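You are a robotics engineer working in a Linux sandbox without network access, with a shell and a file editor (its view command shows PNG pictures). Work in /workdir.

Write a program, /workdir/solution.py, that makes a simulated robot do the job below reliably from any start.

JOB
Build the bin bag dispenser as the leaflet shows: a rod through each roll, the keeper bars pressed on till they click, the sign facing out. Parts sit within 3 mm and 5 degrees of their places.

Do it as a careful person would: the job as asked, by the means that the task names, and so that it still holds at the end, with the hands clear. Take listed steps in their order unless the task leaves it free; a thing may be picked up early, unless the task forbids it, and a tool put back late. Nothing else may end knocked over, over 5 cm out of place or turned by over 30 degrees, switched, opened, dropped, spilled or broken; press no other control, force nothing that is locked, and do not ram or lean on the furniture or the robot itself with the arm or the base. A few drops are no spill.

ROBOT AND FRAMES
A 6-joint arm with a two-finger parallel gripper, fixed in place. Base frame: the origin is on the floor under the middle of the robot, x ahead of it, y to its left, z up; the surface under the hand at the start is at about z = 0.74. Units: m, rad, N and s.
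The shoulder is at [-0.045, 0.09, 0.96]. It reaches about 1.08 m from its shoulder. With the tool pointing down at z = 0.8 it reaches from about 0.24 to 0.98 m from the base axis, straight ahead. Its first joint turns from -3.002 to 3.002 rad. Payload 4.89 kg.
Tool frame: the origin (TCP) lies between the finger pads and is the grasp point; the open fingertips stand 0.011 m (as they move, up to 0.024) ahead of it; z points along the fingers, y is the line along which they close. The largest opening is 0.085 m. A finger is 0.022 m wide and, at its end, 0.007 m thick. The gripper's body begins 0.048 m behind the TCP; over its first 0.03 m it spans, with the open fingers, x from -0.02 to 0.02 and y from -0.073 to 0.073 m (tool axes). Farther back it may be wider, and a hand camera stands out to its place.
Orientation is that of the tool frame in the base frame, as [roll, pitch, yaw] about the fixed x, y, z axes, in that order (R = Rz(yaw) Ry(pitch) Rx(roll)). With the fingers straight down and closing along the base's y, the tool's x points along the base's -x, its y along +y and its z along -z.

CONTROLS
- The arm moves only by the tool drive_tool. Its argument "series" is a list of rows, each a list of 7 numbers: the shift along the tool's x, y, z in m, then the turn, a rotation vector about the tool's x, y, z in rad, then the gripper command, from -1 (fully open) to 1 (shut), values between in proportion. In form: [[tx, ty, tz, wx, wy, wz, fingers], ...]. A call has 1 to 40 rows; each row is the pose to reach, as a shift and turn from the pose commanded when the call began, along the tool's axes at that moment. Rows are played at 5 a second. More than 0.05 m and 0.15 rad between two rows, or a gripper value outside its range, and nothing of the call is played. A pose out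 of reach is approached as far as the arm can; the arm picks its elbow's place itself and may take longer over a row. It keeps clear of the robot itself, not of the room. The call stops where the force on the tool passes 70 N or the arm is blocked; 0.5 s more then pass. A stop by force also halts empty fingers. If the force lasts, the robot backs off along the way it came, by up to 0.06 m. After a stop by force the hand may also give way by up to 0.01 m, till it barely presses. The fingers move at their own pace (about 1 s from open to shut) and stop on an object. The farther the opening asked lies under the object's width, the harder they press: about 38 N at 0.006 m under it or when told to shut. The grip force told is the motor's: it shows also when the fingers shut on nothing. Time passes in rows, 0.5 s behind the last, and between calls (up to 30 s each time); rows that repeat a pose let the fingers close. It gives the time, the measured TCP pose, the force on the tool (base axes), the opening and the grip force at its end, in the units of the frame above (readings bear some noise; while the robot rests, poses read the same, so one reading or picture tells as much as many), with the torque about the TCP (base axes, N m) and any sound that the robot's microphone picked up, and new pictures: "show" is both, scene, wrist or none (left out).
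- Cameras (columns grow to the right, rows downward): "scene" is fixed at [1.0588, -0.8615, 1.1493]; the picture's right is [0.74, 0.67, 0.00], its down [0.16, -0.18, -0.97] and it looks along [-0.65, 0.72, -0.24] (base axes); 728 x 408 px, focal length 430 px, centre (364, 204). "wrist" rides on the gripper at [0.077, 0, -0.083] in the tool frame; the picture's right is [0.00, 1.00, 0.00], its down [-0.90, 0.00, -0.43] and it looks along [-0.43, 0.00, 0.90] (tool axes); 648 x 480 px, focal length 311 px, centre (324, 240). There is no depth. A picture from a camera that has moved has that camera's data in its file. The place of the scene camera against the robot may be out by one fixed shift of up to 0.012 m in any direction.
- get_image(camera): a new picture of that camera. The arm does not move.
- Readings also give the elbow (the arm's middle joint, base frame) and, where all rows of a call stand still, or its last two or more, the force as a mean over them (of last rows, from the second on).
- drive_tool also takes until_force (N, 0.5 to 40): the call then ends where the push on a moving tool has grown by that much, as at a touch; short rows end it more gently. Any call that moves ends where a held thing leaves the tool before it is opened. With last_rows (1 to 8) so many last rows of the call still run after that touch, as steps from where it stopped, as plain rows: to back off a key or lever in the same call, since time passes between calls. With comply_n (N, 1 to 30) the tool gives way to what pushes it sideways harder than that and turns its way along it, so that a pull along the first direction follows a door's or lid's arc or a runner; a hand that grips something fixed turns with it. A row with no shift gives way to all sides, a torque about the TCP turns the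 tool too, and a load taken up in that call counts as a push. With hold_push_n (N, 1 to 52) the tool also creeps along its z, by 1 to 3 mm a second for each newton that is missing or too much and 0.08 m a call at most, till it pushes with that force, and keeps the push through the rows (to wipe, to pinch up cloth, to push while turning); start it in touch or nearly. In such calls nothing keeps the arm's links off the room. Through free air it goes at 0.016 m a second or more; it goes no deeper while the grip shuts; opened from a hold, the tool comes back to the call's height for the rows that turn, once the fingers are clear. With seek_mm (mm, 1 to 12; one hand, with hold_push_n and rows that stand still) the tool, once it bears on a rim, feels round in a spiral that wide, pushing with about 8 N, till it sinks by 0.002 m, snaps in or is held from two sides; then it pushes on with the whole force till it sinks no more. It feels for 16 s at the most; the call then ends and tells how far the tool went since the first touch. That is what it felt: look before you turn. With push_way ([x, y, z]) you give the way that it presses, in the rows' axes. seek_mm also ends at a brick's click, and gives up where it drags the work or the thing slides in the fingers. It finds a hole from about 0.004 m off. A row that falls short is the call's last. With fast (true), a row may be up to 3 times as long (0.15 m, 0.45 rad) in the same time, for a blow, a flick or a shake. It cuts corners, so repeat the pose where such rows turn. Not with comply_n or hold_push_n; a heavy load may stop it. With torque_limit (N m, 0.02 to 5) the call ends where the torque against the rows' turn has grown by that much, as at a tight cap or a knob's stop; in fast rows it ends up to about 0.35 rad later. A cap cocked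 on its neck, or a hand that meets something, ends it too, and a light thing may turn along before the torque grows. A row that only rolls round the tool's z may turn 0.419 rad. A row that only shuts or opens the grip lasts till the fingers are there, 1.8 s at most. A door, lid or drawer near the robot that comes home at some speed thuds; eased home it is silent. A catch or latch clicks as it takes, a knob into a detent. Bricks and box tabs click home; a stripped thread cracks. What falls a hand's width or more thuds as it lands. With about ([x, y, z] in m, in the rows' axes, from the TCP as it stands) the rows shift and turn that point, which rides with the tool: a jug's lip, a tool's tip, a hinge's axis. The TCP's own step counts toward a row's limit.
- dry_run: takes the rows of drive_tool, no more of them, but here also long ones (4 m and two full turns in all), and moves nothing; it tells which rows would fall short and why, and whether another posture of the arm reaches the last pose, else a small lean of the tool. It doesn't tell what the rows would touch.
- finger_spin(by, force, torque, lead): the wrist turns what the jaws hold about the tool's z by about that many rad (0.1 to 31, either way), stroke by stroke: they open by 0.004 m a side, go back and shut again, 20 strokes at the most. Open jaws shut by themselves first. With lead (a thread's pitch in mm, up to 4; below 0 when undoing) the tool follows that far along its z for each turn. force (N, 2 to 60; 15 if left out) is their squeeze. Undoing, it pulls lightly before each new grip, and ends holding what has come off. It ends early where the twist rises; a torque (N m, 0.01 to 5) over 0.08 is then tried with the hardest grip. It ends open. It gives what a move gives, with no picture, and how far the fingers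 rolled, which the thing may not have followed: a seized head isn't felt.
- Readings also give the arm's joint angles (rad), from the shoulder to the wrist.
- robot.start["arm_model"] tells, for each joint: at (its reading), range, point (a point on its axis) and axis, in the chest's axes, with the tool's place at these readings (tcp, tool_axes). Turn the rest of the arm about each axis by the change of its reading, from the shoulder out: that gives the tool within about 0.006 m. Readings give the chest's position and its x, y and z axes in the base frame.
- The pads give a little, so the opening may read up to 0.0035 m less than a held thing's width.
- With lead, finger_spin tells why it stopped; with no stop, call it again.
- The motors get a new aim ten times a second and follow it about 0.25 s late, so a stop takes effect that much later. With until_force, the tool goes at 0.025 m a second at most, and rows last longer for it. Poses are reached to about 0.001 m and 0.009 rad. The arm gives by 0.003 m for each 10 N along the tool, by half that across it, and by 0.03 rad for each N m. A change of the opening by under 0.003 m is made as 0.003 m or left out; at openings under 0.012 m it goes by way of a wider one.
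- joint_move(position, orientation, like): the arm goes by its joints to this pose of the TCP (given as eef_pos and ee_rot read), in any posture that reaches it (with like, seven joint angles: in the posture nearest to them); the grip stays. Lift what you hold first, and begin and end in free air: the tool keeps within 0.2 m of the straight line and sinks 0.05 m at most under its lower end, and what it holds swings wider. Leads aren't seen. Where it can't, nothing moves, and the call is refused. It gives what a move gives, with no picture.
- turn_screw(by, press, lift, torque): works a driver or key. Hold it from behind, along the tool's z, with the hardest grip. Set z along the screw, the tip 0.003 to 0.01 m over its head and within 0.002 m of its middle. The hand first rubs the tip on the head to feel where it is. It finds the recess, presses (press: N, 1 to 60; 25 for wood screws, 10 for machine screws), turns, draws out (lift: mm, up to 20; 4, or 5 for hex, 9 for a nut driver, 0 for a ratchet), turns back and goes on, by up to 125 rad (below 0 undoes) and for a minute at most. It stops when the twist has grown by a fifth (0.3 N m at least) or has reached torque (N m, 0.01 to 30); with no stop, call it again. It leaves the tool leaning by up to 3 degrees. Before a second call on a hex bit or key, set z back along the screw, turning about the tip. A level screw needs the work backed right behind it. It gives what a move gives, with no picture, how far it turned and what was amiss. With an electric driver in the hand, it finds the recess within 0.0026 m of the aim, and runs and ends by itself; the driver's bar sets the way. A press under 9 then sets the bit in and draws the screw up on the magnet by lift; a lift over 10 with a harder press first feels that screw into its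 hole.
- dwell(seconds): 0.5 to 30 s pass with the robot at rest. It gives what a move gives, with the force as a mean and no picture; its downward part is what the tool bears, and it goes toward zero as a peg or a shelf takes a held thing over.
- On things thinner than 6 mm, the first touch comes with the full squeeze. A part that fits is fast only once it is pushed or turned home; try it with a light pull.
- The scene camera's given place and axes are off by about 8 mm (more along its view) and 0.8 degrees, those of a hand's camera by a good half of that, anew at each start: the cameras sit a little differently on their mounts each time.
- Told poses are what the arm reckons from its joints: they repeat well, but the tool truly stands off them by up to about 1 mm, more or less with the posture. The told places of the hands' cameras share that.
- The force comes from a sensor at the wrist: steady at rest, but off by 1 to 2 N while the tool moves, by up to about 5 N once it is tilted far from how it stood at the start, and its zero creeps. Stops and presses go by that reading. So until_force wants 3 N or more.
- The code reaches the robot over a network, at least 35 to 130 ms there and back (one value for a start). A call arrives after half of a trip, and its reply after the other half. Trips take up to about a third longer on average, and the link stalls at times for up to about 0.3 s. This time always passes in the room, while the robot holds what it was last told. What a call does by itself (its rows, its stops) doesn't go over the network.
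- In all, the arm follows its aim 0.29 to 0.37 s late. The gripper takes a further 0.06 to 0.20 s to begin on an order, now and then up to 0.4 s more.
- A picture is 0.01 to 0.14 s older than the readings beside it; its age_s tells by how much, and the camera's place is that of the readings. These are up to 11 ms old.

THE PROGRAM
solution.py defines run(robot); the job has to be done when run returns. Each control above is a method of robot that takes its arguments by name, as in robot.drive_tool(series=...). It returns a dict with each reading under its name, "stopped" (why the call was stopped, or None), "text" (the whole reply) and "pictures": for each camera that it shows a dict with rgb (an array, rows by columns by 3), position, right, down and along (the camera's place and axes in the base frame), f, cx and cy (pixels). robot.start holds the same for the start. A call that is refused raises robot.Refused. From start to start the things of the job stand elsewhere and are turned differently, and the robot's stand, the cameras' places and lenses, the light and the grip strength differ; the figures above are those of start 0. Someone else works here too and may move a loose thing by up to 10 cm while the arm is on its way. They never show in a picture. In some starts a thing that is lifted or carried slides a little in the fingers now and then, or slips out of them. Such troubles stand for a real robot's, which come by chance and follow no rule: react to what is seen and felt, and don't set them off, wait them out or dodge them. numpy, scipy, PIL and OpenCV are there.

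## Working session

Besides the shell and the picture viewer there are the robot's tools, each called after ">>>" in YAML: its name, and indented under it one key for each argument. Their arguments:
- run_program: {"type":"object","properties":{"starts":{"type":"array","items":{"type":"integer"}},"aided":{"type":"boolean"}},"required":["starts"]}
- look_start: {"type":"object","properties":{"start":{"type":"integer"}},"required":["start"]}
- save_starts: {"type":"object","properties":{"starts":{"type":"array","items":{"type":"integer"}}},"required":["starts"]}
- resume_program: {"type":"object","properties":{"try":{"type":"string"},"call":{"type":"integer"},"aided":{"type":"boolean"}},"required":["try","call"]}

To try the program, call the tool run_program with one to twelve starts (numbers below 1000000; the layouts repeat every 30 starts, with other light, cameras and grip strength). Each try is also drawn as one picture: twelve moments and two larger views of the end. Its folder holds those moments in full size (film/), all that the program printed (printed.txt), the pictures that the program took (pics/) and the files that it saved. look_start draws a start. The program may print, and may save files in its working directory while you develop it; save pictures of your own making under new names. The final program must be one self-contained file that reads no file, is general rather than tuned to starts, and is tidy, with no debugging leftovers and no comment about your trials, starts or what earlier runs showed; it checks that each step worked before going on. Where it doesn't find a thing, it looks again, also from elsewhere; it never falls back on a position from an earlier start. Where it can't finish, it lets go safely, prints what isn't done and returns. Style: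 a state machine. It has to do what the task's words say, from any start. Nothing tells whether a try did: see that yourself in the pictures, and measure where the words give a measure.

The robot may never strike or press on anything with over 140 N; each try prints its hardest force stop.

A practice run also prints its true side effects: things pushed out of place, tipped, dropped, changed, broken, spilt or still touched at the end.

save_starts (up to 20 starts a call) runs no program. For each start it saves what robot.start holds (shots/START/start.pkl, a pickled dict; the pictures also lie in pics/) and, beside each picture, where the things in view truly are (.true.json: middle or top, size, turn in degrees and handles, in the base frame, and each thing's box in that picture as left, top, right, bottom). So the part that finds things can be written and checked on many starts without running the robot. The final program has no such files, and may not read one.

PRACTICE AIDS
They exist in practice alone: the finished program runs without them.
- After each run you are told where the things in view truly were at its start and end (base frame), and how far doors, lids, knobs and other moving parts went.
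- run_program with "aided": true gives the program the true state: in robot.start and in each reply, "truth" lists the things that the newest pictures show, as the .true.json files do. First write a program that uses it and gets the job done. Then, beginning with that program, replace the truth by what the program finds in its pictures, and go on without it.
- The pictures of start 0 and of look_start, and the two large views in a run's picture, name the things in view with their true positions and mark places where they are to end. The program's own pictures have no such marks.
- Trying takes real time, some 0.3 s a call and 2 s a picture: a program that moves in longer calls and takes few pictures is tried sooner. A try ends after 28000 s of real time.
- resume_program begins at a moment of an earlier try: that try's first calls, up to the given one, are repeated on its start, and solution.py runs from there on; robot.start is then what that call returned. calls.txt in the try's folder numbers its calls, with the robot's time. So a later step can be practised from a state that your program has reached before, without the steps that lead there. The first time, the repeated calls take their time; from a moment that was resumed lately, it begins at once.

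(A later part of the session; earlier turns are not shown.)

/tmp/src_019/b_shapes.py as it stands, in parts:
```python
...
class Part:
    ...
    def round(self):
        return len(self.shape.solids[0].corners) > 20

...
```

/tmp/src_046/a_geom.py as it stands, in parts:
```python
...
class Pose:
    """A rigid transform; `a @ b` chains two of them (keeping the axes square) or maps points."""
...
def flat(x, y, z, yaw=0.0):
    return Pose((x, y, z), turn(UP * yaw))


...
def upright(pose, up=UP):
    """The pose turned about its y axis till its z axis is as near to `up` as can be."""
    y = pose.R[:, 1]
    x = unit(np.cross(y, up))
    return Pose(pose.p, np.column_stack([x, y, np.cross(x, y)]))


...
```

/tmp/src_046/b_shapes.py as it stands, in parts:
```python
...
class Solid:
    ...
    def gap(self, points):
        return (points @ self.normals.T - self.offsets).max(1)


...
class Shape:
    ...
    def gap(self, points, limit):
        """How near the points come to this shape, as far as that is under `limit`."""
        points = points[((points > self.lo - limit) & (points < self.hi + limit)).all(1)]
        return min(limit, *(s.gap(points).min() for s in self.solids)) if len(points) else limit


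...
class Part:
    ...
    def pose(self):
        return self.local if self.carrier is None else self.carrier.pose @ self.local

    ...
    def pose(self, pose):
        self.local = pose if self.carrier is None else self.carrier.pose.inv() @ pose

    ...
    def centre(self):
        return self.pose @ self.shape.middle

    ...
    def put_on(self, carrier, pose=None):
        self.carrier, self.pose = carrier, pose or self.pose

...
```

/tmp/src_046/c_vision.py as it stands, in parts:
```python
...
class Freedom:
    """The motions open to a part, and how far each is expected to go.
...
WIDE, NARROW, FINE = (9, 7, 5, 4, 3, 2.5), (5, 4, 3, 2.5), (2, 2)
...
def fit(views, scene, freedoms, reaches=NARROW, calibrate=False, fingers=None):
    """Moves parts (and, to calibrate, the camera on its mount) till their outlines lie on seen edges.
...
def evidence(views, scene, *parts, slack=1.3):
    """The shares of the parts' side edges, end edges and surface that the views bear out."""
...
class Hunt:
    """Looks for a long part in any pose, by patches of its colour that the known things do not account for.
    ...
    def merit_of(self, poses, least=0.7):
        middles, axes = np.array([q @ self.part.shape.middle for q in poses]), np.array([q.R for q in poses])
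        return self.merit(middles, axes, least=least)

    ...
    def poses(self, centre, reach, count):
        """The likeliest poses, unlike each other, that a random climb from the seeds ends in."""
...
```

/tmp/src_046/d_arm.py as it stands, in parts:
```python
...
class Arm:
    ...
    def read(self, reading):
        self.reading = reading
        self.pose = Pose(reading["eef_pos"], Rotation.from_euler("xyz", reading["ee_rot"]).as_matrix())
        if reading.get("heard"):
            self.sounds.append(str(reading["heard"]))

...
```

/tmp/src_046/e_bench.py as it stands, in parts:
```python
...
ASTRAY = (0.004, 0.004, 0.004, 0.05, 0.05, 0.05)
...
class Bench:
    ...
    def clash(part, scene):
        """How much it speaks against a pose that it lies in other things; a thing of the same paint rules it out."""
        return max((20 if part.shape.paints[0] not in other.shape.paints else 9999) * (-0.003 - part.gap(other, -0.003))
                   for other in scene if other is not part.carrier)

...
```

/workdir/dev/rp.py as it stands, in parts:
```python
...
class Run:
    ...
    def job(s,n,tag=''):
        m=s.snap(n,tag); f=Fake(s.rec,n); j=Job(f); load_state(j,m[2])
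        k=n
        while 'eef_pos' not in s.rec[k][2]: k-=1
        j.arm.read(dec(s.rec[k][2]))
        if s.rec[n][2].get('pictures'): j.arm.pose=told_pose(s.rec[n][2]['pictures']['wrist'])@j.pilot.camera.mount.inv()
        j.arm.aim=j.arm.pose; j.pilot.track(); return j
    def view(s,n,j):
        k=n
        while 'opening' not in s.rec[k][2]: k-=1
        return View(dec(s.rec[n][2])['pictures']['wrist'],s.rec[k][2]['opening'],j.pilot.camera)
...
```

>>> run_program:
  starts: [181,187,193,199,202,208]
  aided: true

```text
start 181: the program ran to its end; ended at 1424 s after 468 calls; force stops 0; side effects: bd roll blue on the floor; picture: runs/046_start181/film.png
truly, at the start (base frame, m): dispenser base middle [0.573, 0.537, 0.752], turned -49.0 degrees; side plate middle [0.68, 0.407, 0.779], turned -37.0 degrees; side plate middle [0.716, 0.38, 0.779], turned -37.0 degrees; rod middle [0.314, 0.68, 0.76], turned -44.0 degrees; black bag roll middle [0.314, 0.803, 0.822], turned 112.0 degrees; rod middle [0.342, 0.652, 0.76], turned -44.0 degrees; green bag roll middle [0.468, 0.777, 0.822], turned 82.0 degrees; rod middle [0.371, 0.624, 0.76], turned -44.0 degrees; blue bag roll middle [0.211, 0.688, 0.822], turned -38.0 degrees; colour sign middle [0.753, 0.353, 0.764], turned -127.0 degrees; keeper bar middle [0.774, 0.286, 0.748], turned -45.0 degrees; keeper bar middle [0.811, 0.233, 0.748], turned -29.0 degrees; plate rack middle [0.716, 0.38, 0.75], turned -37.0 degrees
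truly, at the end (base frame, m): dispenser base middle [0.573, 0.537, 0.752], turned -49.0 degrees; side plate middle [0.644, 0.472, 0.781], turned -49.0 degrees; side plate middle [0.518, 0.614, 0.781], turned -49.0 degrees; rod middle [0.315, 0.679, 0.76], turned 136.0 degrees; black bag roll middle [0.314, 0.803, 0.822], turned 112.0 degrees; rod middle [0.343, 0.652, 0.76], turned -44.0 degrees; green bag roll middle [0.468, 0.777, 0.822], turned 82.0 degrees; rod middle [0.371, 0.625, 0.76], turned -44.0 degrees; blue bag roll middle [0.27, 0.358, 0.026], turned -29.0 degrees; colour sign middle [0.753, 0.353, 0.764], turned -127.0 degrees; keeper bar middle [0.774, 0.286, 0.748], turned -45.0 degrees; keeper bar middle [0.811, 0.233, 0.748], turned -29.0 degrees
Setback while trying to lay a roll in the rack: the part has slipped out of the fingers.
Setback while trying to lay a roll in the rack: the blue roll has not been found.
Setback while trying to lay a roll in the rack: the blue roll has not been found.
Setback while trying to lay a roll in the rack: the blue roll has not been found.
Setback while trying to lay a roll in the rack: the blue roll has not been found.
Setback while trying to lay a roll in the rack: the blue roll has not been found.
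Setback while trying to lay a roll in the rack: the blue roll has not been found.
Setback while trying to lay a roll in the rack: the blue roll has not been found.
Setback while trying to lay a roll in the rack: the blue roll has not been found.
Setback while trying to lay a roll in the rack: the blue roll has not been found.
Setback while trying to lay a roll in the rack: the blue roll has not been found.
Setback while trying to lay a roll in the rack: the blue roll has not been found.
Not done: blue roll, green roll, black roll, keeper bar, keeper bar.

start 187: the program ran to its end; ended at 880 s after 376 calls; force stops 0; side effects: bd rod1 was dropped, not set down; bd roll blue was dropped, not set down; picture: runs/046_start187/film.png
truly, at the start (base frame, m): dispenser base middle [0.382, 0.447, 0.752], turned 138.0 degrees; side plate middle [0.522, 0.36, 0.779], turned -42.0 degrees; side plate middle [0.556, 0.33, 0.779], turned -42.0 degrees; rod middle [0.225, 0.653, 0.76], turned -50.0 degrees; black bag roll middle [0.325, 0.819, 0.822], turned -144.0 degrees; rod middle [0.251, 0.622, 0.76], turned -50.0 degrees; green bag roll middle [0.115, 0.776, 0.822], turned 66.0 degrees; rod middle [0.276, 0.591, 0.76], turned -50.0 degrees; blue bag roll middle [0.049, 0.659, 0.822], turned 164.0 degrees; colour sign middle [0.589, 0.3, 0.764], turned -132.0 degrees; keeper bar middle [0.614, 0.173, 0.748], turned -40.0 degrees; keeper bar middle [0.703, 0.134, 0.748], turned -21.0 degrees; slide clicker middle [-0.018, 0.76, 0.749], turned -49.0 degrees; rod rest middle [0.252, 0.621, 0.751], turned 40.0 degrees
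truly, at the end (base frame, m): dispenser base middle [0.382, 0.447, 0.752], turned 138.0 degrees; side plate middle [0.305, 0.503, 0.781], turned -42.0 degrees; side plate middle [0.446, 0.376, 0.781], turned -42.0 degrees; rod middle [0.224, 0.657, 0.76], turned -52.0 degrees; black bag roll middle [0.325, 0.819, 0.822], turned -144.0 degrees; rod middle [0.329, 0.385, 0.796], turned -132.0 degrees; green bag roll middle [0.376, 0.438, 0.792], turned -132.0 degrees; rod middle [0.375, 0.44, 0.796], turned -132.0 degrees; blue bag roll middle [0.328, 0.386, 0.792], turned 48.0 degrees; colour sign middle [0.589, 0.3, 0.764], turned -132.0 degrees; keeper bar middle [0.614, 0.173, 0.748], turned -40.0 degrees; keeper bar middle [0.703, 0.134, 0.748], turned -21.0 degrees; rod rest middle [0.248, 0.626, 0.751], turned 38.0 degrees; dispenser leaflet middle [0.628, 0.612, 0.873], turned -42.0 degrees; plate rack middle [0.556, 0.33, 0.75], turned -42.0 degrees
Setback while trying to lay a roll in the rack: the part has slipped out of the fingers.
Setback while trying to thread a rod into the roll: the part has slipped out of the fingers.
Setback while trying to hang the roll in its notches: the part has slipped out of the fingers.
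Not done: black roll, keeper bar, keeper bar, sign.

start 193: the program ran to its end; ended at 802 s after 321 calls; force stops 0; side effects: bd roll blue was dropped, not set down; bd rod1 was dropped, not set down; picture: runs/046_start193/film.png
truly, at the start (base frame, m): dispenser base middle [0.465, 0.446, 0.752], turned 47.0 degrees; side plate middle [0.613, 0.32, 0.779], turned -42.0 degrees; side plate middle [0.647, 0.29, 0.779], turned -42.0 degrees; rod middle [0.332, 0.668, 0.76], turned -51.0 degrees; black bag roll middle [0.262, 0.711, 0.822], turned 47.0 degrees; rod middle [0.357, 0.637, 0.76], turned -51.0 degrees; green bag roll middle [0.205, 0.659, 0.822], turned -32.0 degrees; rod middle [0.382, 0.606, 0.76], turned -51.0 degrees; blue bag roll middle [0.334, 0.798, 0.822], turned 60.0 degrees; colour sign middle [0.68, 0.26, 0.764], turned -132.0 degrees; keeper bar middle [0.767, 0.275, 0.748], turned -45.0 degrees; keeper bar middle [0.75, 0.177, 0.748], turned -39.0 degrees; slide clicker middle [0.088, 0.795, 0.749], turned -49.0 degrees; rod rest middle [0.357, 0.636, 0.751], turned 39.0 degrees
truly, at the end (base frame, m): dispenser base middle [0.465, 0.446, 0.752], turned 47.0 degrees; side plate middle [0.523, 0.522, 0.781], turned 47.0 degrees; side plate middle [0.392, 0.384, 0.781], turned 47.0 degrees; rod middle [0.458, 0.453, 0.796], turned -43.0 degrees; black bag roll middle [0.262, 0.711, 0.822], turned 47.0 degrees; rod middle [0.403, 0.501, 0.796], turned 137.0 degrees; green bag roll middle [0.458, 0.452, 0.792], turned 137.0 degrees; rod middle [0.383, 0.604, 0.76], turned -52.0 degrees; blue bag roll middle [0.404, 0.501, 0.792], turned -43.0 degrees; colour sign middle [0.68, 0.261, 0.764], turned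 -132.0 degrees; keeper bar middle [0.767, 0.275, 0.748], turned -45.0 degrees; keeper bar middle [0.75, 0.177, 0.748], turned -39.0 degrees; dispenser leaflet middle [0.699, 0.672, 0.873], turned -44.0 degrees; rod rest middle [0.358, 0.636, 0.751], turned 38.0 degrees; plate rack middle [0.646, 0.29, 0.75], turned -42.0 degrees
Setback while trying to lay a roll in the rack: the part has slipped out of the fingers.
Setback while trying to thread a rod into the roll: the part has slipped out of the fingers.
Setback while trying to hang the roll in its notches: the part has slipped out of the fingers.
Not done: black roll, keeper bar, keeper bar.

start 199: the program ran to its end; ended at 720 s after 314 calls; force stops 0; side effects: bd roll blue was dropped, not set down; bd rod1 was dropped, not set down; picture: runs/046_start199/film.png
truly, at the start (base frame, m): dispenser base middle [0.561, 0.488, 0.752], turned -45.0 degrees; side plate middle [0.695, 0.381, 0.779], turned -51.0 degrees; side plate middle [0.723, 0.347, 0.779], turned -51.0 degrees; rod middle [0.374, 0.682, 0.76], turned -51.0 degrees; black bag roll middle [0.478, 0.857, 0.822], turned 40.0 degrees; rod middle [0.399, 0.651, 0.76], turned -51.0 degrees; green bag roll middle [0.274, 0.694, 0.822], turned -73.0 degrees; rod middle [0.425, 0.62, 0.76], turned -51.0 degrees; blue bag roll middle [0.197, 0.624, 0.822], turned -98.0 degrees; colour sign middle [0.752, 0.312, 0.764], turned -141.0 degrees; keeper bar middle [0.792, 0.231, 0.748], turned -45.0 degrees; keeper bar middle [0.865, 0.202, 0.748], turned 119.0 degrees; rod rest middle [0.4, 0.65, 0.751], turned 39.0 degrees
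truly, at the end (base frame, m): dispenser base middle [0.561, 0.488, 0.752], turned -45.0 degrees; side plate middle [0.635, 0.428, 0.781], turned -45.0 degrees; side plate middle [0.5, 0.562, 0.781], turned -45.0 degrees; rod middle [0.374, 0.682, 0.76], turned -51.0 degrees; black bag roll middle [0.478, 0.857, 0.822], turned 40.0 degrees; rod middle [0.617, 0.546, 0.796], turned 45.0 degrees; green bag roll middle [0.567, 0.496, 0.792], turned 45.0 degrees; rod middle [0.566, 0.495, 0.796], turned 45.0 degrees; blue bag roll middle [0.617, 0.546, 0.792], turned 45.0 degrees; colour sign middle [0.751, 0.312, 0.764], turned -141.0 degrees; keeper bar middle [0.792, 0.231, 0.748], turned -45.0 degrees; keeper bar middle [0.865, 0.202, 0.748], turned 119.0 degrees; dispenser leaflet middle [0.748, 0.649, 0.873], turned -45.0 degrees; plate rack middle [0.723, 0.347, 0.75], turned -51.0 degrees; rod rest middle [0.4, 0.65, 0.751], turned 39.0 degrees
Setback while trying to lay a roll in the rack: the part has slipped out of the fingers.
Setback while trying to thread a rod into the roll: the part has slipped out of the fingers.
Setback while trying to hang the roll in its notches: the part has slipped out of the fingers.
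Not done: black roll, keeper bar, keeper bar.

start 202: the program ran to its end; ended at 2140 s after 739 calls; force stops 0; side effects: none; picture: runs/046_start202/film.png
truly, at the start (base frame, m): dispenser base middle [0.443, 0.33, 0.752], turned -50.0 degrees; side plate middle [0.527, 0.182, 0.779], turned -48.0 degrees; side plate middle [0.557, 0.149, 0.779], turned -48.0 degrees; rod middle [0.256, 0.502, 0.76], turned -50.0 degrees; black bag roll middle [0.205, 0.636, 0.822], turned -65.0 degrees; rod middle [0.282, 0.471, 0.76], turned -50.0 degrees; green bag roll middle [0.341, 0.79, 0.822], turned 119.0 degrees; rod middle [0.308, 0.441, 0.76], turned -50.0 degrees; blue bag roll middle [0.08, 0.567, 0.822], turned 80.0 degrees; colour sign middle [0.587, 0.116, 0.764], turned -138.0 degrees; keeper bar middle [0.636, 0.069, 0.748], turned -56.0 degrees; keeper bar middle [0.725, 0.013, 0.748], turned 164.0 degrees; plate rack middle [0.557, 0.149, 0.75], turned -48.0 degrees
truly, at the end (base frame, m): dispenser base middle [0.444, 0.33, 0.752], turned -50.0 degrees; side plate middle [0.512, 0.264, 0.781], turned -50.0 degrees; side plate middle [0.39, 0.41, 0.781], turned -50.0 degrees; rod middle [0.228, 0.5, 0.76], turned -72.0 degrees; black bag roll middle [0.205, 0.636, 0.822], turned -65.0 degrees; green bag roll middle [0.398, 0.709, 0.768], turned -95.0 degrees; rod middle [0.253, 0.424, 0.76], turned -72.0 degrees; blue bag roll middle [0.508, 0.382, 0.792], turned -140.0 degrees; colour sign middle [0.587, 0.115, 0.764], turned -138.0 degrees; keeper bar middle [0.636, 0.069, 0.748], turned -56.0 degrees; keeper bar middle [0.725, 0.013, 0.748], turned 164.0 degrees; plate rack middle [0.557, 0.149, 0.75], turned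 -48.0 degrees; sweeper wheel middle [1.031, -0.047, 0.774], turned -135.0 degrees
Setback while trying to lay a roll in the rack: the part has slipped out of the fingers.
Setback while trying to thread a rod into the roll: the part has slipped out of the fingers.
Setback while trying to thread a rod into the roll: there is no room to take the rod.
Setback while trying to thread a rod into the roll: no longer in its place: rod rest.
Setback while trying to thread a rod into the roll: there is no room to take the rod.
Setback while trying to thread a rod into the roll: there is no room to take the rod.
Setback while trying to thread a rod into the roll: there is no room to take the rod.
Setback while trying to hang the roll in its notches: the part has slipped out of the fingers.
Setback while trying to lay a roll in the rack: the arm was held up on its way.
Setback while trying to lay a roll in the rack: the green roll has not been found.
Setback while trying to lay a roll in the rack: the green roll has not been found.
Setback while trying to lay a roll in the rack: the green roll has not been found.
Setback while trying to lay a roll in the rack: the green roll has not been found.
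Setback while trying to lay a roll in the rack: the green roll has not been found.
Setback while trying to lay a roll in the rack: the green roll has not been found.
Setback while trying to lay a roll in the rack: the green roll has not been found.
Setback while trying to lay a roll in the rack: the green roll has not been found.
Setback while trying to lay a roll in the rack: the green roll has not been found.
Setback while trying to lay a roll in the rack: the green roll has not been found.
Setback while trying to lay a roll in the rack: the green roll has not been found.
Not done: green roll, black roll, keeper bar, keeper bar.

start 208: the program ran to its end; ended at 1436 s after 530 calls; force stops 0; side effects: bd rod1 was dropped, not set down; bd roll blue was dropped, not set down; picture: runs/046_start208/film.png
truly, at the start (base frame, m): dispenser base middle [0.572, 0.463, 0.752], turned -51.0 degrees; side plate middle [0.653, 0.29, 0.779], turned -41.0 degrees; side plate middle [0.687, 0.26, 0.779], turned -41.0 degrees; rod middle [0.336, 0.582, 0.76], turned -37.0 degrees; black bag roll middle [0.459, 0.699, 0.822], turned 146.0 degrees; rod middle [0.368, 0.558, 0.76], turned -37.0 degrees; green bag roll middle [0.51, 0.829, 0.822], turned 131.0 degrees; rod middle [0.4, 0.534, 0.76], turned -37.0 degrees; blue bag roll middle [0.166, 0.644, 0.822], turned 64.0 degrees; colour sign middle [0.721, 0.231, 0.764], turned -131.0 degrees; keeper bar middle [0.766, 0.195, 0.748], turned -48.0 degrees; keeper bar middle [0.789, 0.119, 0.748], turned -48.0 degrees; slide clicker middle [0.124, 0.76, 0.749], turned -49.0 degrees; rod rest middle [0.369, 0.557, 0.751], turned 53.0 degrees
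truly, at the end (base frame, m): dispenser base middle [0.572, 0.463, 0.752], turned -51.0 degrees; side plate middle [0.64, 0.394, 0.781], turned -51.0 degrees; side plate middle [0.52, 0.543, 0.781], turned -51.0 degrees; rod middle [0.336, 0.582, 0.76], turned -37.0 degrees; black bag roll middle [0.458, 0.699, 0.822], turned 146.0 degrees; green bag roll middle [0.51, 0.829, 0.822], turned 131.0 degrees; rod middle [0.402, 0.534, 0.76], turned -37.0 degrees; blue bag roll middle [0.645, 0.478, 0.809], turned -26.0 degrees; colour sign middle [0.721, 0.231, 0.764], turned -131.0 degrees; keeper bar middle [0.766, 0.195, 0.748], turned -48.0 degrees; keeper bar middle [0.789, 0.119, 0.748], turned -48.0 degrees; dispenser leaflet middle [0.762, 0.636, 0.873], turned -44.0 degrees; plate rack middle [0.687, 0.261, 0.75], turned -41.0 degrees; rod rest middle [0.369, 0.558, 0.751], turned 53.0 degrees
Setback while trying to lay a roll in the rack: the part has slipped out of the fingers.
Setback while trying to lay a roll in the rack: the plate rack cannot be made out under the blue roll.
Setback while trying to thread a rod into the roll: the part has slipped out of the fingers.
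Setback while trying to hang the roll in its notches: the part has slipped out of the fingers.
Setback while trying to lay a roll in the rack: the plate rack is not where it was.
Setback while trying to lay a roll in the rack: the plate rack is not where it was.
Setback while trying to lay a roll in the rack: the plate rack is not where it was.
Setback while trying to lay a roll in the rack: the plate rack is not where it was.
Setback while trying to lay a roll in the rack: the plate rack is not where it was.
Setback while trying to lay a roll in the rack: the plate rack is not where it was.
Setback while trying to lay a roll in the rack: the plate rack cannot be made out under the blue roll.
Setback while trying to lay a roll in the rack: the plate rack cannot be made out under the blue roll.
Setback while trying to lay a roll in the rack: the plate rack cannot be made out under the blue roll.
Not done: blue roll, green roll, black roll, keeper bar, keeper bar.
```

```bash
cd /workdir; dev/lg 46_181 | awk '/DROP/{c++} c>=1' | head -8; echo; dev/lg 46_202 | awk '/DROP/{c++} c>=2' | cut -c1-170 | head -120
```

```text
    .81 DROP roll row 1/24 [0.2175, 0.6899, 0.9615] o=0.0
!! the part has slipped out of the fingers
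  find#90 blue roll False  [0.    0.    0.822]
  fallen#90 blue roll False heap [0.215 0.689 0.77 ] [ 0.   -1.    0.03] err [-327.8, -742.8, 82.1] tilt 90
  find#98 blue roll False  [0.    0.    0.822]
  fallen#98 blue roll False heap [0.215 0.689 0.77 ] [ 0.   -1.    0.03] err [-327.8, -742.8, 82.1] tilt 90
  find#114 blue roll False  [0.    0.    0.822]
  fallen#114 blue roll False heap [0.215 0.689 0.77 ] [ 0.   -1.    0.03] err [-327.8, -742.8, 82.1] tilt 90

    .160 DROP rod row 5/18 [0.3416, 0.4154, 0.9114] o=0.0
!! the part has slipped out of the fingers
  seen#171 base True 99/94/97 err [0.5, 1.1, 0.5] tilt 0
  seen#171 rod rest True 53/72/65 err [1.1, 0.3, 0.5] tilt 0
  fallen#171 rod True heap [0.369 0.444 0.747] [ 0. -0.  1.] err [0.1, 1.5, 0.7] tilt 90
== THREAD 171 t 383.3 cpu 152
!! there is no room to take the rod
    .178 t=407.6 19r 5 [0.4041, 0.4764, 0.7747] F[0.6, 0.0, 0.5] o=0.0064 TOUCH 18
  fallen#191 rod True heap [0.296 0.375 0.747] [ 0.   -0.01  1.  ] err [0.8, 2.7, 1.0] tilt 90
== THREAD 191 t 438.9 cpu 162
  gone ['rod rest']
!! no longer in its place: rod rest
  find#201 rod rest True 75/73/67 [0.242 0.461 0.752]
== THREAD 201 t 464.8 cpu 165
!! there is no room to take the rod
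    .208 t=485.5 19r 5 [0.2916, 0.3788, 0.7746] F[0.5, -0.5, -0.2] o=0.0064 TOUCH 18
  seen#221 base True 99/95/98 err [0.5, 1.0, 0.5] tilt 0
  seen#221 rod rest True 73/76/69 err [0.3, -0.7, 0.5] tilt 0
  fallen#221 rod True heap [0.317 0.401 0.746] [-0.  0.  1.] err [-0.4, -0.4, 0.2] tilt 90
== THREAD 221 t 514.0 cpu 173
!! there is no room to take the rod
    .228 t=537.5 18r 5 [0.2763, 0.378, 0.7726] F[0.7, -0.8, 0.4] o=0.0064 TOUCH 18
  fallen#241 rod True heap [0.292 0.386 0.746] [0.   0.01 1.  ] err [-1.3, 0.4, 0.4] tilt 90
== THREAD 241 t 566.0 cpu 182
!! there is no room to take the rod
    .248 t=587.9 18r 5 [0.2869, 0.3909, 0.7731] F[1.0, -0.6, 0.6] o=0.006 TOUCH 18
  seen#261 base True 97/97/98 err [0.3, 1.0, 0.5] tilt 0
  seen#261 rod rest True 66/62/70 err [0.4, -0.9, 0.5] tilt 0
  fallen#261 rod True heap [0.267 0.374 0.746] [-0.  0.  1.] err [-0.1, -0.8, 0.2] tilt 90
== THREAD 261 t 616.6 cpu 192
    .269 t=636.3 8r 7 [0.2327, 0.3447, 0.7691] F[0.7, -0.6, 0.7] o=0.022
  load#273 rod 78/57/96 [-32.4, 0.7, 39.2] pitch 24.9 slope 1.0 err [0.9, 1.2, 2.5] tilt 90
  seen#275 plate rack True 77/95/77 err [0.8, 0.3, 0.5] tilt 0
  seen#275 blue roll True 100/100/94 err [0.9, 0.6, 0.3] tilt 90
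  load#278 rod 80/64/99 [-30.8, 0.3, 43.1] pitch 28.7 slope -3.8 err [0.5, -0.1, -0.4] tilt 94
  load#280 rod 88/78/99 [-30.6, 0.3, 42.5] pitch 28.8 slope -0.0 err [0.5, -0.7, -0.2] tilt 90
    .282 t=661.6 8r 6 [0.7102, 0.3124, 0.8047] F[0.1, -0.6, -1.1] o=0.0116
  pushed False
    .284 t=664.3 9r 6 [0.6838, 0.2884, 0.8047] F[0.3, -0.3, -0.7] o=0.0116
  pushed False
    .286 t=669.1 19r 8 [0.6291, 0.2386, 0.8049] F[0.2, -0.3, -0.8] o=0.0116
== CENTRE 289 t 673.4 cpu 198
  seen#291 plate rack True 80/100/81 err [0.7, 0.4, 0.5] tilt 0
  seen#291 blue roll True 98/100/93 err [0.8, 0.7, 0.3] tilt 90
    .293 t=685.5 10r 4 [0.706, 0.3147, 0.7898] F[0.3, -0.7, 0.1] o=0.0
    .294 t=690.8 23r 8 [0.6388, 0.2529, 0.79] F[0.2, -0.2, -0.4] o=0.0
  pushrod#297 True at 0.0
  seen#299 plate rack True 83/95/81 err [0.7, 0.4, 0.5] tilt 0
  seen#299 blue roll True 98/100/94 err [0.7, 0.7, 0.3] tilt 90
== HANG 299 t 697.1 cpu 200
  seen#301 plate rack True 82/95/81 err [0.7, 0.5, 0.5] tilt 0
  seen#301 blue roll True 97/100/94 err [0.8, 0.8, 0.3] tilt 90
  grip blue roll [0.    0.    0.012] [ 0.  0. -1.] cpu 201
  one#303 plate rack True [0.62, 0.68, 0.93] err [0.4, 0.1, 0.5] tilt 0
    .305 t=707.0 8r 7 [0.5424, 0.1657, 0.7944] F[0.6, -0.7, 0.2] o=0.062
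  load#309 blue roll 86/51/89 [-0.4, -0.2, 11.0] pitch 0.4 slope -0.3 err [0.9, -0.1, 1.1] tilt 90
  load#311 blue roll 79/61/89 [0.4, 0.1, 10.3] pitch -0.2 slope 0.8 err [1.0, -1.1, 2.3] tilt 91
  one#311 base True [0.97, 1.0, 0.97] err [0.1, 0.9, 0.5] tilt 0
    .314 DROP roll+rod row 1/4 [0.5077, 0.3823, 0.9057] o=0.0
!! the part has slipped out of the fingers
  find#325 blue roll False  [0.    0.    0.823]
  fallen#325 blue roll True base [0.508 0.382 0.792] [0. 0. 1.] err [0.9, -0.6, 0.0] tilt 90
== TRIM 325 t 756.9 cpu 227
  seen#327 base True 90/90/96 err [0.4, 0.9, 0.5] tilt 0
    .329 t=785.5 10r 4 [0.3869, 0.5282, 0.8082] F[-0.5, -0.8, 0.4] o=0.0
    .330 t=789.2 15r 8 [0.4254, 0.4823, 0.8092] F[-0.9, 0.4, 0.1] o=0.0
  pushrod#333 True at 0.7
    .335 t=803.8 11r 4 [0.6293, 0.237, 0.8091] F[-0.1, -0.5, 0.2] o=0.0
    .336 t=807.7 16r 8 [0.5913, 0.283, 0.8093] F[0.0, -0.5, 0.0] o=0.0
  pushrod#339 True at 0.2
  seen#341 base True 90/100/94 err [0.5, 0.3, 0.5] tilt 0
  seen#341 blue roll True 93/88/96 err [0.2, -0.3, 0.0] tilt 90
== LAY 341 t 816.1 cpu 229
  seen#343 green roll True 71/81/80 err [0.9, -0.5, -0.1] tilt 0
  grip green roll [-0.006 -0.054  0.   ] [ 0.83  0.   -0.56] cpu 232
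  one#345 green roll True [0.9, 0.7, 0.89] err [-0.0, -0.5, 0.9] tilt 0
    .347 t=832.5 8r 7 [0.3363, 0.7912, 0.8764] F[0.5, 0.2, 0.0] o=0.07
  load#351 green roll 82/73/87 [-41.9, 0.2, 33.0] pitch 34.3 slope -89.8 err [0.2, -1.0, 0.7] tilt 0
    .352 t=845.1 40r  [0.3357, 0.7911, 1.0863] F[0.2, 0.2, -1.1] o=0.022 heard:thud STOP stopped in row 5: the held thing left the tool; the commande
!! the arm was held up on its way
  find#361 green roll False  [0.    0.    0.823]
  fallen#361 green roll False heap [0.339 0.791 0.77 ] [-0. -1.  0.] err [81.9, -2.0, 58.9] tilt 90
  find#369 green roll False  [0.    0.    0.823]
  fallen#369 green roll False heap [0.339 0.791 0.77 ] [-0. -1.  0.] err [81.9, -2.0, 58.9] tilt 90
  find#385 green roll False  [0.    0.    0.823]
  fallen#385 green roll False heap [0.339 0.791 0.77 ] [-0. -1.  0.] err [81.9, -2.0, 58.9] tilt 90
== LAY 385 t 936.8 cpu 279
!! the green roll has not been found
  find#393 green roll False  [0.    0.    0.823]
  fallen#393 green roll False heap [0.339 0.791 0.77 ] [-0. -1.  0.] err [81.9, -2.0, 58.9] tilt 90
  find#401 green roll False  [0.    0.    0.823]
  fallen#401 green roll False heap [0.339 0.791 0.77 ] [-0. -1.  0.] err [81.9, -2.0, 58.9] tilt 90
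  find#417 green roll False  [0.    0.    0.823]
  fallen#417 green roll False heap [0.339 0.791 0.77 ] [-0. -1.  0.] err [81.9, -2.0, 58.9] tilt 90
== LAY 417 t 1042.5 cpu 321
!! the green roll has not been found
  find#425 green roll False  [0.    0.    0.823]
  fallen#425 green roll False heap [0.339 0.791 0.77 ] [-0. -1.  0.] err [81.9, -2.0, 58.9] tilt 90
  find#433 green roll False  [0.    0.    0.823]
  fallen#433 green roll False heap [0.339 0.791 0.77 ] [-0. -1.  0.] err [81.9, -2.0, 58.9] tilt 90
  find#449 green roll False  [0.    0.    0.823]
  fallen#449 green roll False heap [0.339 0.791 0.77 ] [-0. -1.  0.] err [81.9, -2.0, 58.9] tilt 90
== LAY 449 t 1149.0 cpu 359
!! the green roll has not been found
  find#457 green roll False  [0.    0.    0.823]
  fallen#457 green roll False heap [0.339 0.791 0.77 ] [-0. -1.  0.] err [81.9, -2.0, 58.9] tilt 90
  find#465 green roll False  [0.    0.    0.823]
  fallen#465 green roll False heap [0.339 0.791 0.77 ] [-0. -1.  0.] err [81.9, -2.0, 58.9] tilt 90
  find#481 green roll False  [0.    0.    0.823]
  fallen#481 green roll False heap [0.339 0.791 0.77 ] [-0. -1.  0.] err [81.9, -2.0, 58.9] tilt 90
== LAY 481 t 1255.9 cpu 404
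!! the green roll has not been found
  find#489 green roll False  [0.    0.    0.823]
  fallen#489 green roll False heap [0.339 0.791 0.77 ] [-0. -1.  0.] err [81.9, -2.0, 58.9] tilt 90
  find#497 green roll False  [0.    0.    0.823]
  fallen#497 green roll False heap [0.339 0.791 0.77 ] [-0. -1.  0.] err [81.9, -2.0, 58.9] tilt 90
  find#513 green roll False  [0.    0.    0.823]
  fallen#513 green roll False heap [0.339 0.791 0.77 ] [-0. -1.  0.] err [81.9, -2.0, 58.9] tilt 90
== LAY 513 t 1366.9 cpu 448
!! the green roll has not been found
```

```bash
cd /workdir && dev/lg 46_208 | awk '/DROP/{c++} c>=1' | cut -c1-170 | head -110
```

```text
    .81 DROP roll row 12/27 [0.4226, 0.492, 1.0108] o=0.0
!! the part has slipped out of the fingers
  find#90 blue roll False  [0.    0.    0.823]
  seen#90 rod rest True 60/52/68 err [-0.1, -0.1, 1.2] tilt 0
  fallen#90 blue roll True heap [0.358 0.541 0.792] [-0.07 -0.    1.  ] err [-1.0, -0.4, 0.7] tilt 90
== LAY 90 t 197.9 cpu 101
  seen#94 blue roll True 82/95/93 err [-0.4, -0.0, 1.1] tilt 90
  grip blue roll [-0.001  0.     0.009] [-0. -0. -1.] cpu 103
  one#96 blue roll True [0.88, 0.71, 0.96] err [-0.8, -1.1, 1.1] tilt 90
    .98 t=227.6 8r 7 [0.3584, 0.5414, 0.8014] F[-0.2, 0.0, 0.9] o=0.07
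  load#102 blue roll 89/60/86 [0.4, 0.1, 8.1] pitch -0.3 slope 0.6 err [-1.0, -0.9, 2.4] tilt 90
  load#104 blue roll 61/74/88 [0.9, -0.4, 9.8] pitch 1.3 slope -1.4 err [0.1, -1.2, 1.6] tilt 90
  one#104 plate rack False [0.0, 0.0, 0.0] err [-0.4, -0.4, 1.2] tilt 0
  seen#106 plate rack True 87/92/91 err [-0.0, -0.2, 1.2] tilt 0
  load#108 blue roll 47/58/88 [0.6, -0.4, 9.7] pitch 0.5 slope 0.8 err [0.2, -1.4, 0.8] tilt 89
  one#108 plate rack False [0.07, 1.0, 0.59] err [-0.0, -0.2, 1.2] tilt 0
  seen#110 plate rack True 87/93/90 err [-0.2, -0.4, 1.2] tilt 0
  load#112 blue roll 75/63/86 [2.3, -0.5, 10.6] pitch 2.3 slope -1.6 err [0.2, -2.9, 0.1] tilt 90
  one#112 plate rack False [0.0, 0.0, 0.0] err [-0.2, -0.4, 1.2] tilt 0
  seen#114 plate rack True 89/91/88 err [-0.1, -0.2, 1.2] tilt 0
!! the plate rack cannot be made out under the blue roll
== LAY 115 t 285.5 cpu 154
  load#117 blue roll 60/45/87 [0.6, -0.5, 9.3] pitch 0.8 slope -0.8 err [0.5, -1.7, 1.9] tilt 90
  one#117 plate rack False [0.36, 0.0, 0.0] err [-0.1, -0.2, 1.2] tilt 0
  seen#119 plate rack True 77/100/89 err [-0.1, -0.3, 1.2] tilt 0
  load#121 blue roll 60/54/87 [0.5, -0.7, 8.9] pitch 0.4 slope 0.3 err [0.3, -1.3, 2.4] tilt 89
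  one#121 plate rack True [0.96, 1.0, 0.09] err [0.4, -0.6, 1.2] tilt 0
    .123 t=326.1 11r 4.5 [0.6703, 0.2747, 0.7928] F[0.4, -0.1, -0.1] o=0.05 TOUCH 11
  seen#128 plate rack True 98/100/80 err [-0.3, -0.3, 1.2] tilt 0
  seen#128 blue roll True 100/100/94 err [-0.4, -1.1, 1.0] tilt 90
== THREAD 128 t 332.0 cpu 174
  seen#130 rod rest True 77/61/75 err [0.8, -0.7, 1.2] tilt 0
  one#132 rod rest True [0.7, 0.72, 0.95] err [1.2, 0.5, 1.2] tilt 0
    .134 t=343.0 8r 7 [0.343, 0.5235, 0.7732] F[1.4, -0.9, 1.8] o=0.0216
  load#138 rod 94/100/98 [-30.8, -0.1, 31.8] pitch 29.9 slope -0.0 err [-0.4, 0.1, 1.3] tilt 90
    .141 DROP rod row 3/18 [0.3734, 0.5176, 0.8911] o=0.0
!! the part has slipped out of the fingers
  fallen#152 rod True rod rest [0.374 0.566 0.761] [0. 0. 1.] err [-0.4, 3.3, 1.2] tilt 90
== THREAD 152 t 374.5 cpu 180
  seen#154 rod rest True 73/61/74 err [-0.0, 0.5, 1.2] tilt 0
  one#156 rod rest True [0.56, 0.77, 0.93] err [0.2, 0.4, 1.2] tilt 0
    .158 t=389.4 8r 7 [0.3505, 0.5334, 0.774] F[0.9, -0.3, 1.5] o=0.022
  load#162 rod 90/92/99 [-30.9, -0.1, 32.7] pitch 30.1 slope -0.1 err [-0.1, 0.3, 1.2] tilt 90
  seen#164 plate rack True 97/95/74 err [0.1, -0.2, 1.2] tilt 0
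  seen#164 blue roll True 98/100/93 err [-0.3, -0.9, 1.0] tilt 90
  load#167 rod 96/100/84 [-30.8, -0.3, 33.1] pitch 30.8 slope -0.5 err [0.2, -0.8, 1.4] tilt 90
  load#169 rod 96/100/84 [-30.8, -0.3, 33.3] pitch 30.8 slope -0.1 err [0.4, -0.5, 1.4] tilt 90
    .171 t=412.5 8r 6 [0.5257, 0.1122, 0.7967] F[1.1, -0.5, 0.7] o=0.0116
  pushed False
    .173 t=415.0 9r 6 [0.5488, 0.1386, 0.7956] F[0.9, 0.0, 1.7] o=0.0116
  pushed False
    .175 t=419.6 19r 8 [0.5978, 0.1943, 0.7959] F[1.3, -0.5, 0.9] o=0.0116
== CENTRE 178 t 423.2 cpu 186
  seen#180 plate rack True 100/100/80 err [-0.0, -0.5, 1.2] tilt 0
  seen#180 blue roll True 100/100/93 err [-0.2, -1.2, 1.0] tilt 90
    .182 t=436.3 11r 4 [0.5253, 0.1107, 0.7906] F[0.2, 0.4, 1.0] o=0.0
    .183 t=441.5 23r 8 [0.5847, 0.1786, 0.7908] F[-0.4, -0.4, 1.0] o=0.0
  pushrod#186 True at 0.4
  seen#188 plate rack True 100/100/80 err [-0.2, -0.4, 1.2] tilt 0
  seen#188 blue roll True 100/100/94 err [-0.3, -0.9, 1.0] tilt 90
== HANG 188 t 451.2 cpu 187
  seen#190 plate rack True 100/100/80 err [-0.2, -0.3, 1.2] tilt 0
  seen#190 blue roll True 100/100/94 err [-0.3, -0.9, 1.0] tilt 90
  grip blue roll [0.    0.    0.012] [ 0.  0. -1.] cpu 188
  one#192 plate rack True [0.75, 0.64, 0.92] err [-0.0, -0.1, 1.2] tilt 0
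    .194 t=460.0 8r 7 [0.6706, 0.2752, 0.7949] F[0.1, 0.3, 0.9] o=0.0624
  load#198 blue roll 73/44/89 [-0.1, -0.2, 10.7] pitch 0.6 slope -0.7 err [0.3, 0.4, 2.9] tilt 90
    .201 DROP roll+rod row 10/14 [0.6488, 0.4691, 0.9261] o=0.0
!! the part has slipped out of the fingers
  find#210 blue roll False  [0.    0.    0.823]
  seen#210 base True 93/99/95 err [0.5, -0.3, 1.2] tilt 0
  fallen#210 rod False blue roll [0.638 0.482 0.805] [ 0.05 -0.43  0.9 ] err [-1.4, -8.8, -1.3] tilt 115
  fallen#210 blue roll True heap [0.637 0.484 0.809] [-0.05  0.43  0.9 ] err [-0.1, 1.1, 1.2] tilt 116
== LAY 210 t 499.1 cpu 212
  seen#214 blue roll True 85/85/88 err [-0.1, 1.0, 0.1] tilt 116
  grip blue roll [-0.001 -0.     0.009] [ 0.18 -0.4  -0.9 ] cpu 213
  one#216 blue roll True [0.52, 0.37, 0.92] err [-0.3, 3.8, -1.3] tilt 116
    .218 t=531.8 8r 7 [0.6375, 0.4839, 0.8158] F[-0.1, 0.4, 0.1] o=0.0704
  load#222 blue roll 91/62/79 [4.2, -0.1, 4.7] pitch -0.1 slope 26.2 err [-0.7, -0.1, 2.7] tilt 116
  load#224 blue roll 41/59/87 [4.1, -0.1, 4.9] pitch -0.5 slope 0.4 err [-0.2, -0.3, 3.1] tilt 90
  one#224 plate rack False [0.0, 0.0, 0.0] err [0.6, -0.9, 1.2] tilt 0
  seen#226 plate rack False 37/0/61 err [0.6, -0.9, 1.2] tilt 0
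  seen#226 plate rack False 37/0/61 err [0.6, -0.9, 1.2] tilt 0
  seen#228 plate rack False 37/0/91 err [0.3, -0.8, 1.2] tilt 0
  seen#228 plate rack False 37/0/77 err [0.1, -0.8, 1.2] tilt 0
!! the plate rack is not where it was
  find#237 plate rack False  [0.687 0.26  0.751]
  find#245 plate rack False  [0.687 0.26  0.751]
  find#261 plate rack True 69/65/71 [0.686 0.26  0.751]
== LAY 261 t 637.0 cpu 251
  load#263 blue roll 36/65/87 [4.4, -0.0, 5.7] pitch -0.3 slope 0.2 err [-0.6, -0.8, 1.8] tilt 90
  one#263 plate rack False [0.0, 0.0, 0.0] err [0.1, -1.5, 1.2] tilt 0
  seen#265 plate rack False 37/0/53 err [0.5, -1.5, 1.2] tilt 0
  seen#265 plate rack False 37/0/53 err [0.5, -1.5, 1.2] tilt 0
  seen#267 plate rack False 37/0/76 err [0.3, -1.5, 1.2] tilt 0
  seen#267 plate rack False 37/0/78 err [0.2, -1.4, 1.2] tilt 0
!! the plate rack is not where it was
    .269 t=666.2 16r 4 [0.6393, 0.4793, 0.8196] F[0.3, 0.7, 0.2] o=0.0512
    .270 t=667.5 13r 3 [0.6394, 0.4792, 0.8189] F[0.1, 0.9, -1.8] o=0.0512 TOUCH 4
  find#281 plate rack True 87/91/90 [0.687 0.26  0.751]
  find#289 blue roll False  [0.    0.    0.823]
  fallen#289 blue roll True heap [0.641 0.481 0.81 ] [-0.07  0.46  0.89] err [-0.2, 1.1, 1.2] tilt 117
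== LAY 289 t 709.9 cpu 279
  seen#293 blue roll True 85/99/90 err [-0.2, 0.9, 0.9] tilt 117
  grip blue roll [-0.001  0.     0.009] [ 0.18 -0.42 -0.89] cpu 280
  one#295 blue roll True [0.45, 0.55, 0.92] err [-0.4, 3.4, -0.3] tilt 117
    .297 t=741.8 8r 7 [0.6413, 0.4826, 0.817] F[0.1, 0.3, 0.1] o=0.0704
  load#301 blue roll 85/64/78 [3.3, -0.0, 5.1] pitch -0.3 slope 27.5 err [0.0, 0.1, 2.9] tilt 117
  load#303 blue roll 50/63/86 [3.2, -0.2, 5.7] pitch -0.7 slope 0.7 err [0.1, -1.2, 2.7] tilt 90
  one#303 plate rack False [0.0, 0.0, 0.0] err [0.4, -1.1, 1.2] tilt 0
```

```bash
cd /workdir && python dev/rp.py 46_208 108 112 226 228
```

```text
(no output)
```

View /workdir/v/a.png

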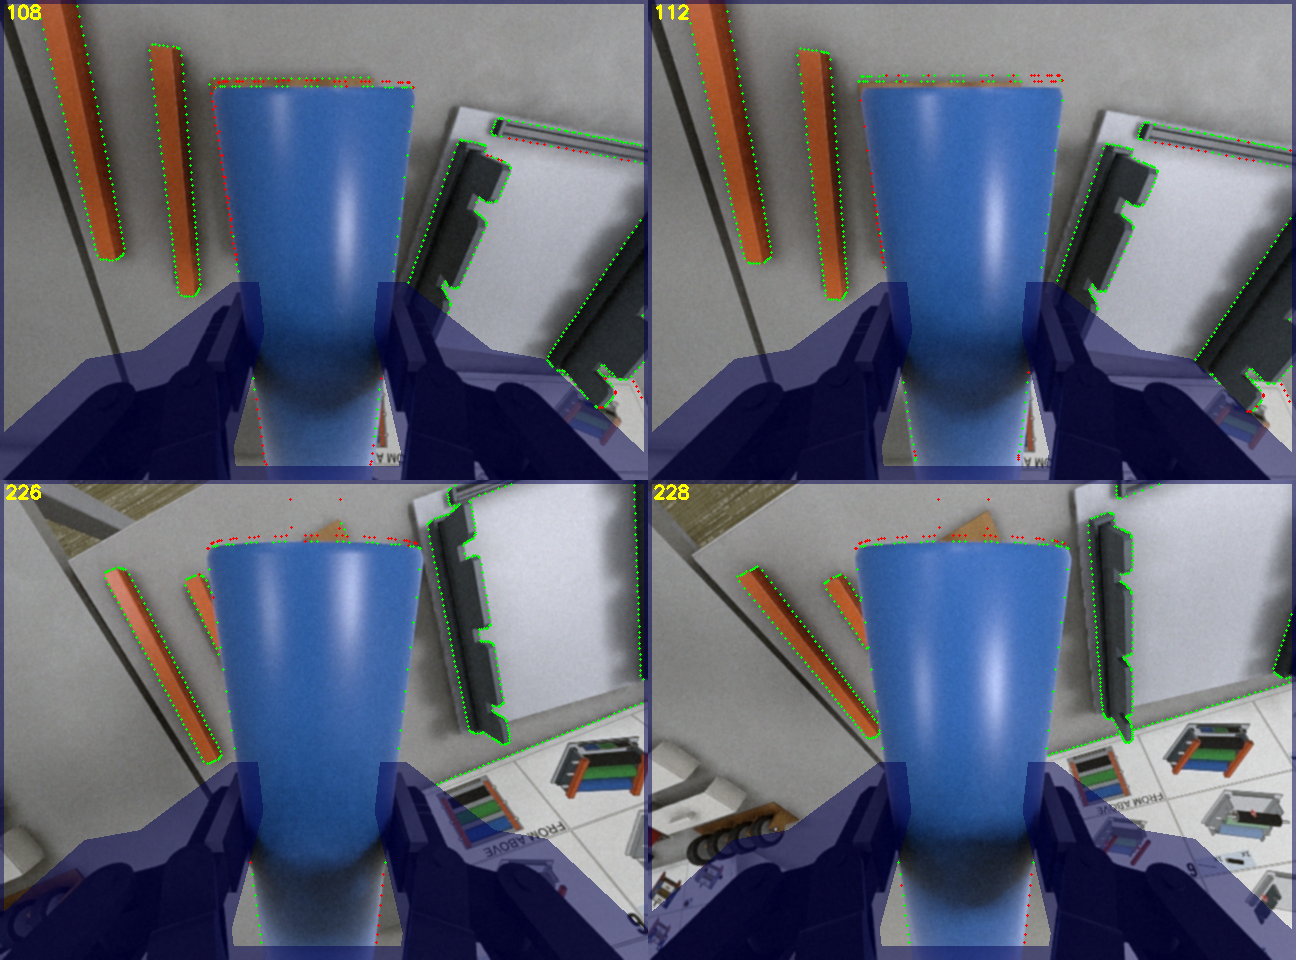

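```bash
cd /workdir && python dev/rp.py 46_202 355 357 359 361
```

```text
(no output)
```

View /workdir/v/a.png

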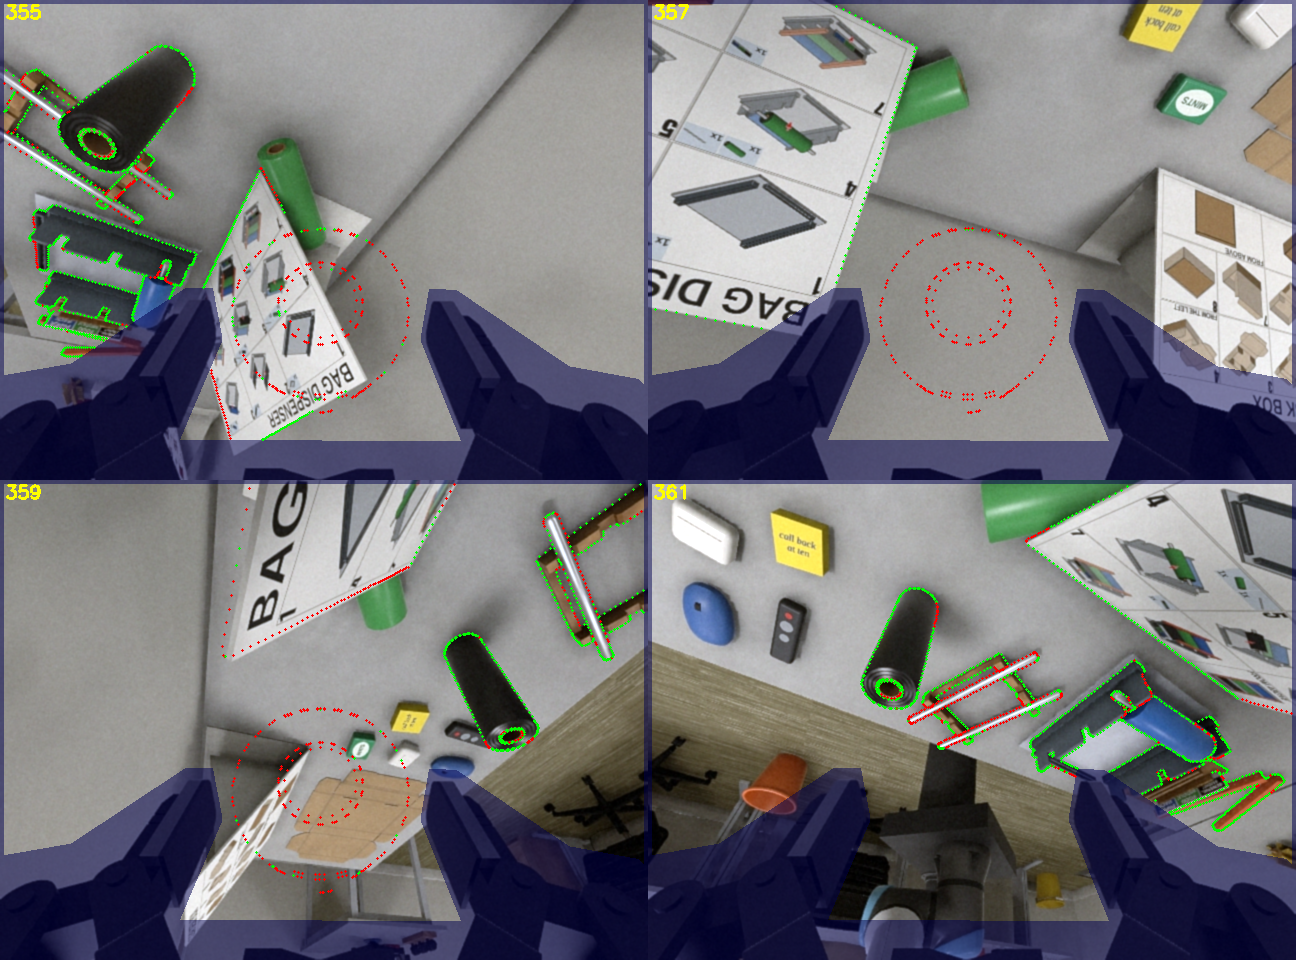

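```bash
cd /workdir && cat > /tmp/t5.py <<'E'
exec(open('dev/rp.py').read())
r=Run('46_202'); j=r.job(361,'fallen'); b=j.bench; p=b.rolls[1]
vs=[r.view(n,j) for n in (355,357,359,361)]
T=[t for n in (355,357,359,361) for t in r.rec[n][2]['truth'] if 'green' in t['name']][0]; print(T)
L=[t for n in (355,357,359,361) for t in r.rec[n][2]['truth'] if 'leaflet' in t['name']][0]; print(L, b.leaflet.pose@(0,0.0965,0.1325), b.leaflet.pose.yaw*57.3)
p.lost=True
h=Hunt(vs,b.scene,p)
for q in h.poses(p.centre,0.22,5):
    p.put_on(b.astray,upright(q)); m0=h.merit_of([q])[0]
    fit(vs,b.scene+[p],[Freedom(p,np.multiply(ASTRAY,3),Pose(p.centre))],WIDE)
    print((q@p.shape.middle).round(3),q.R[:,1].round(2),round(m0,2),p.centre.round(3),p.pose.R[:,1].round(2),np.round(evidence(vs,b.scene+[p],p),2),h.merit_of([p.pose]).round(2),b.clash(p,b.scene))
for dy in (0,90):
    p.put_on(b.astray,flat(*T['centre'],math.radians(T['yaw']+dy)))
    print('true',h.merit_of([p.pose]).round(2),np.round(evidence(vs,b.scene+[p],p),2),b.clash(p,b.scene),p.gap(b.leaflet,0.1))
E
python /tmp/t5.py
```

```text
{'name': 'green bag roll', 'centre': [0.398, 0.709, 0.768], 'size': [0.052, 0.052, 0.164], 'yaw': -95.0, 'tilt': 90, 'foot_top_z': [0.736, 0.8]}
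{'name': 'dispenser leaflet', 'centre': [0.562, 0.581, 0.873], 'size': [0.42, 0.193, 0.265], 'yaw': -48.0, 'tilt': 0, 'foot_top_z': [0.74, 1.005]} [0.56347561 0.58127814 0.87302762] -48.014932390229234
[0.391 0.71  0.77 ] [-1.    0.05  0.05] 0.65 [0.399 0.709 0.767] [-1.    0.1   0.02] [0.88 0.95 0.93] [0.55] 0.38280870006791595
[0.391 0.711 0.784] [-0.99  0.04 -0.15] 0.6 [0.399 0.709 0.768] [-1.    0.1   0.02] [0.87 0.95 0.93] [0.56] 0.3802229082739956
[0.355 0.713 0.79 ] [0.27 0.17 0.95] 0.58 [0.358 0.716 0.788] [0.26 0.2  0.95] [0.29 0.14 0.54] [0.5] 0.0
[0.388 0.714 0.796] [-0.95 -0.   -0.31] 0.58 [0.399 0.709 0.767] [-1.    0.09  0.02] [0.92 0.93 0.93] [0.56] 0.3812491925230483
[0.381 0.716 0.809] [0.87 0.04 0.49] 0.56 [0.382 0.719 0.81 ] [0.74 0.08 0.67] [0.43 0.63 0.63] [0.48] 0.16041388989977035
true [0.56] [0.82 0.78 0.92] 0.3600386646195259 -0.021001933230976294
true [-0.] [0.15 0.07 0.25] 0.11067168824888943 -0.008533584412444471
```

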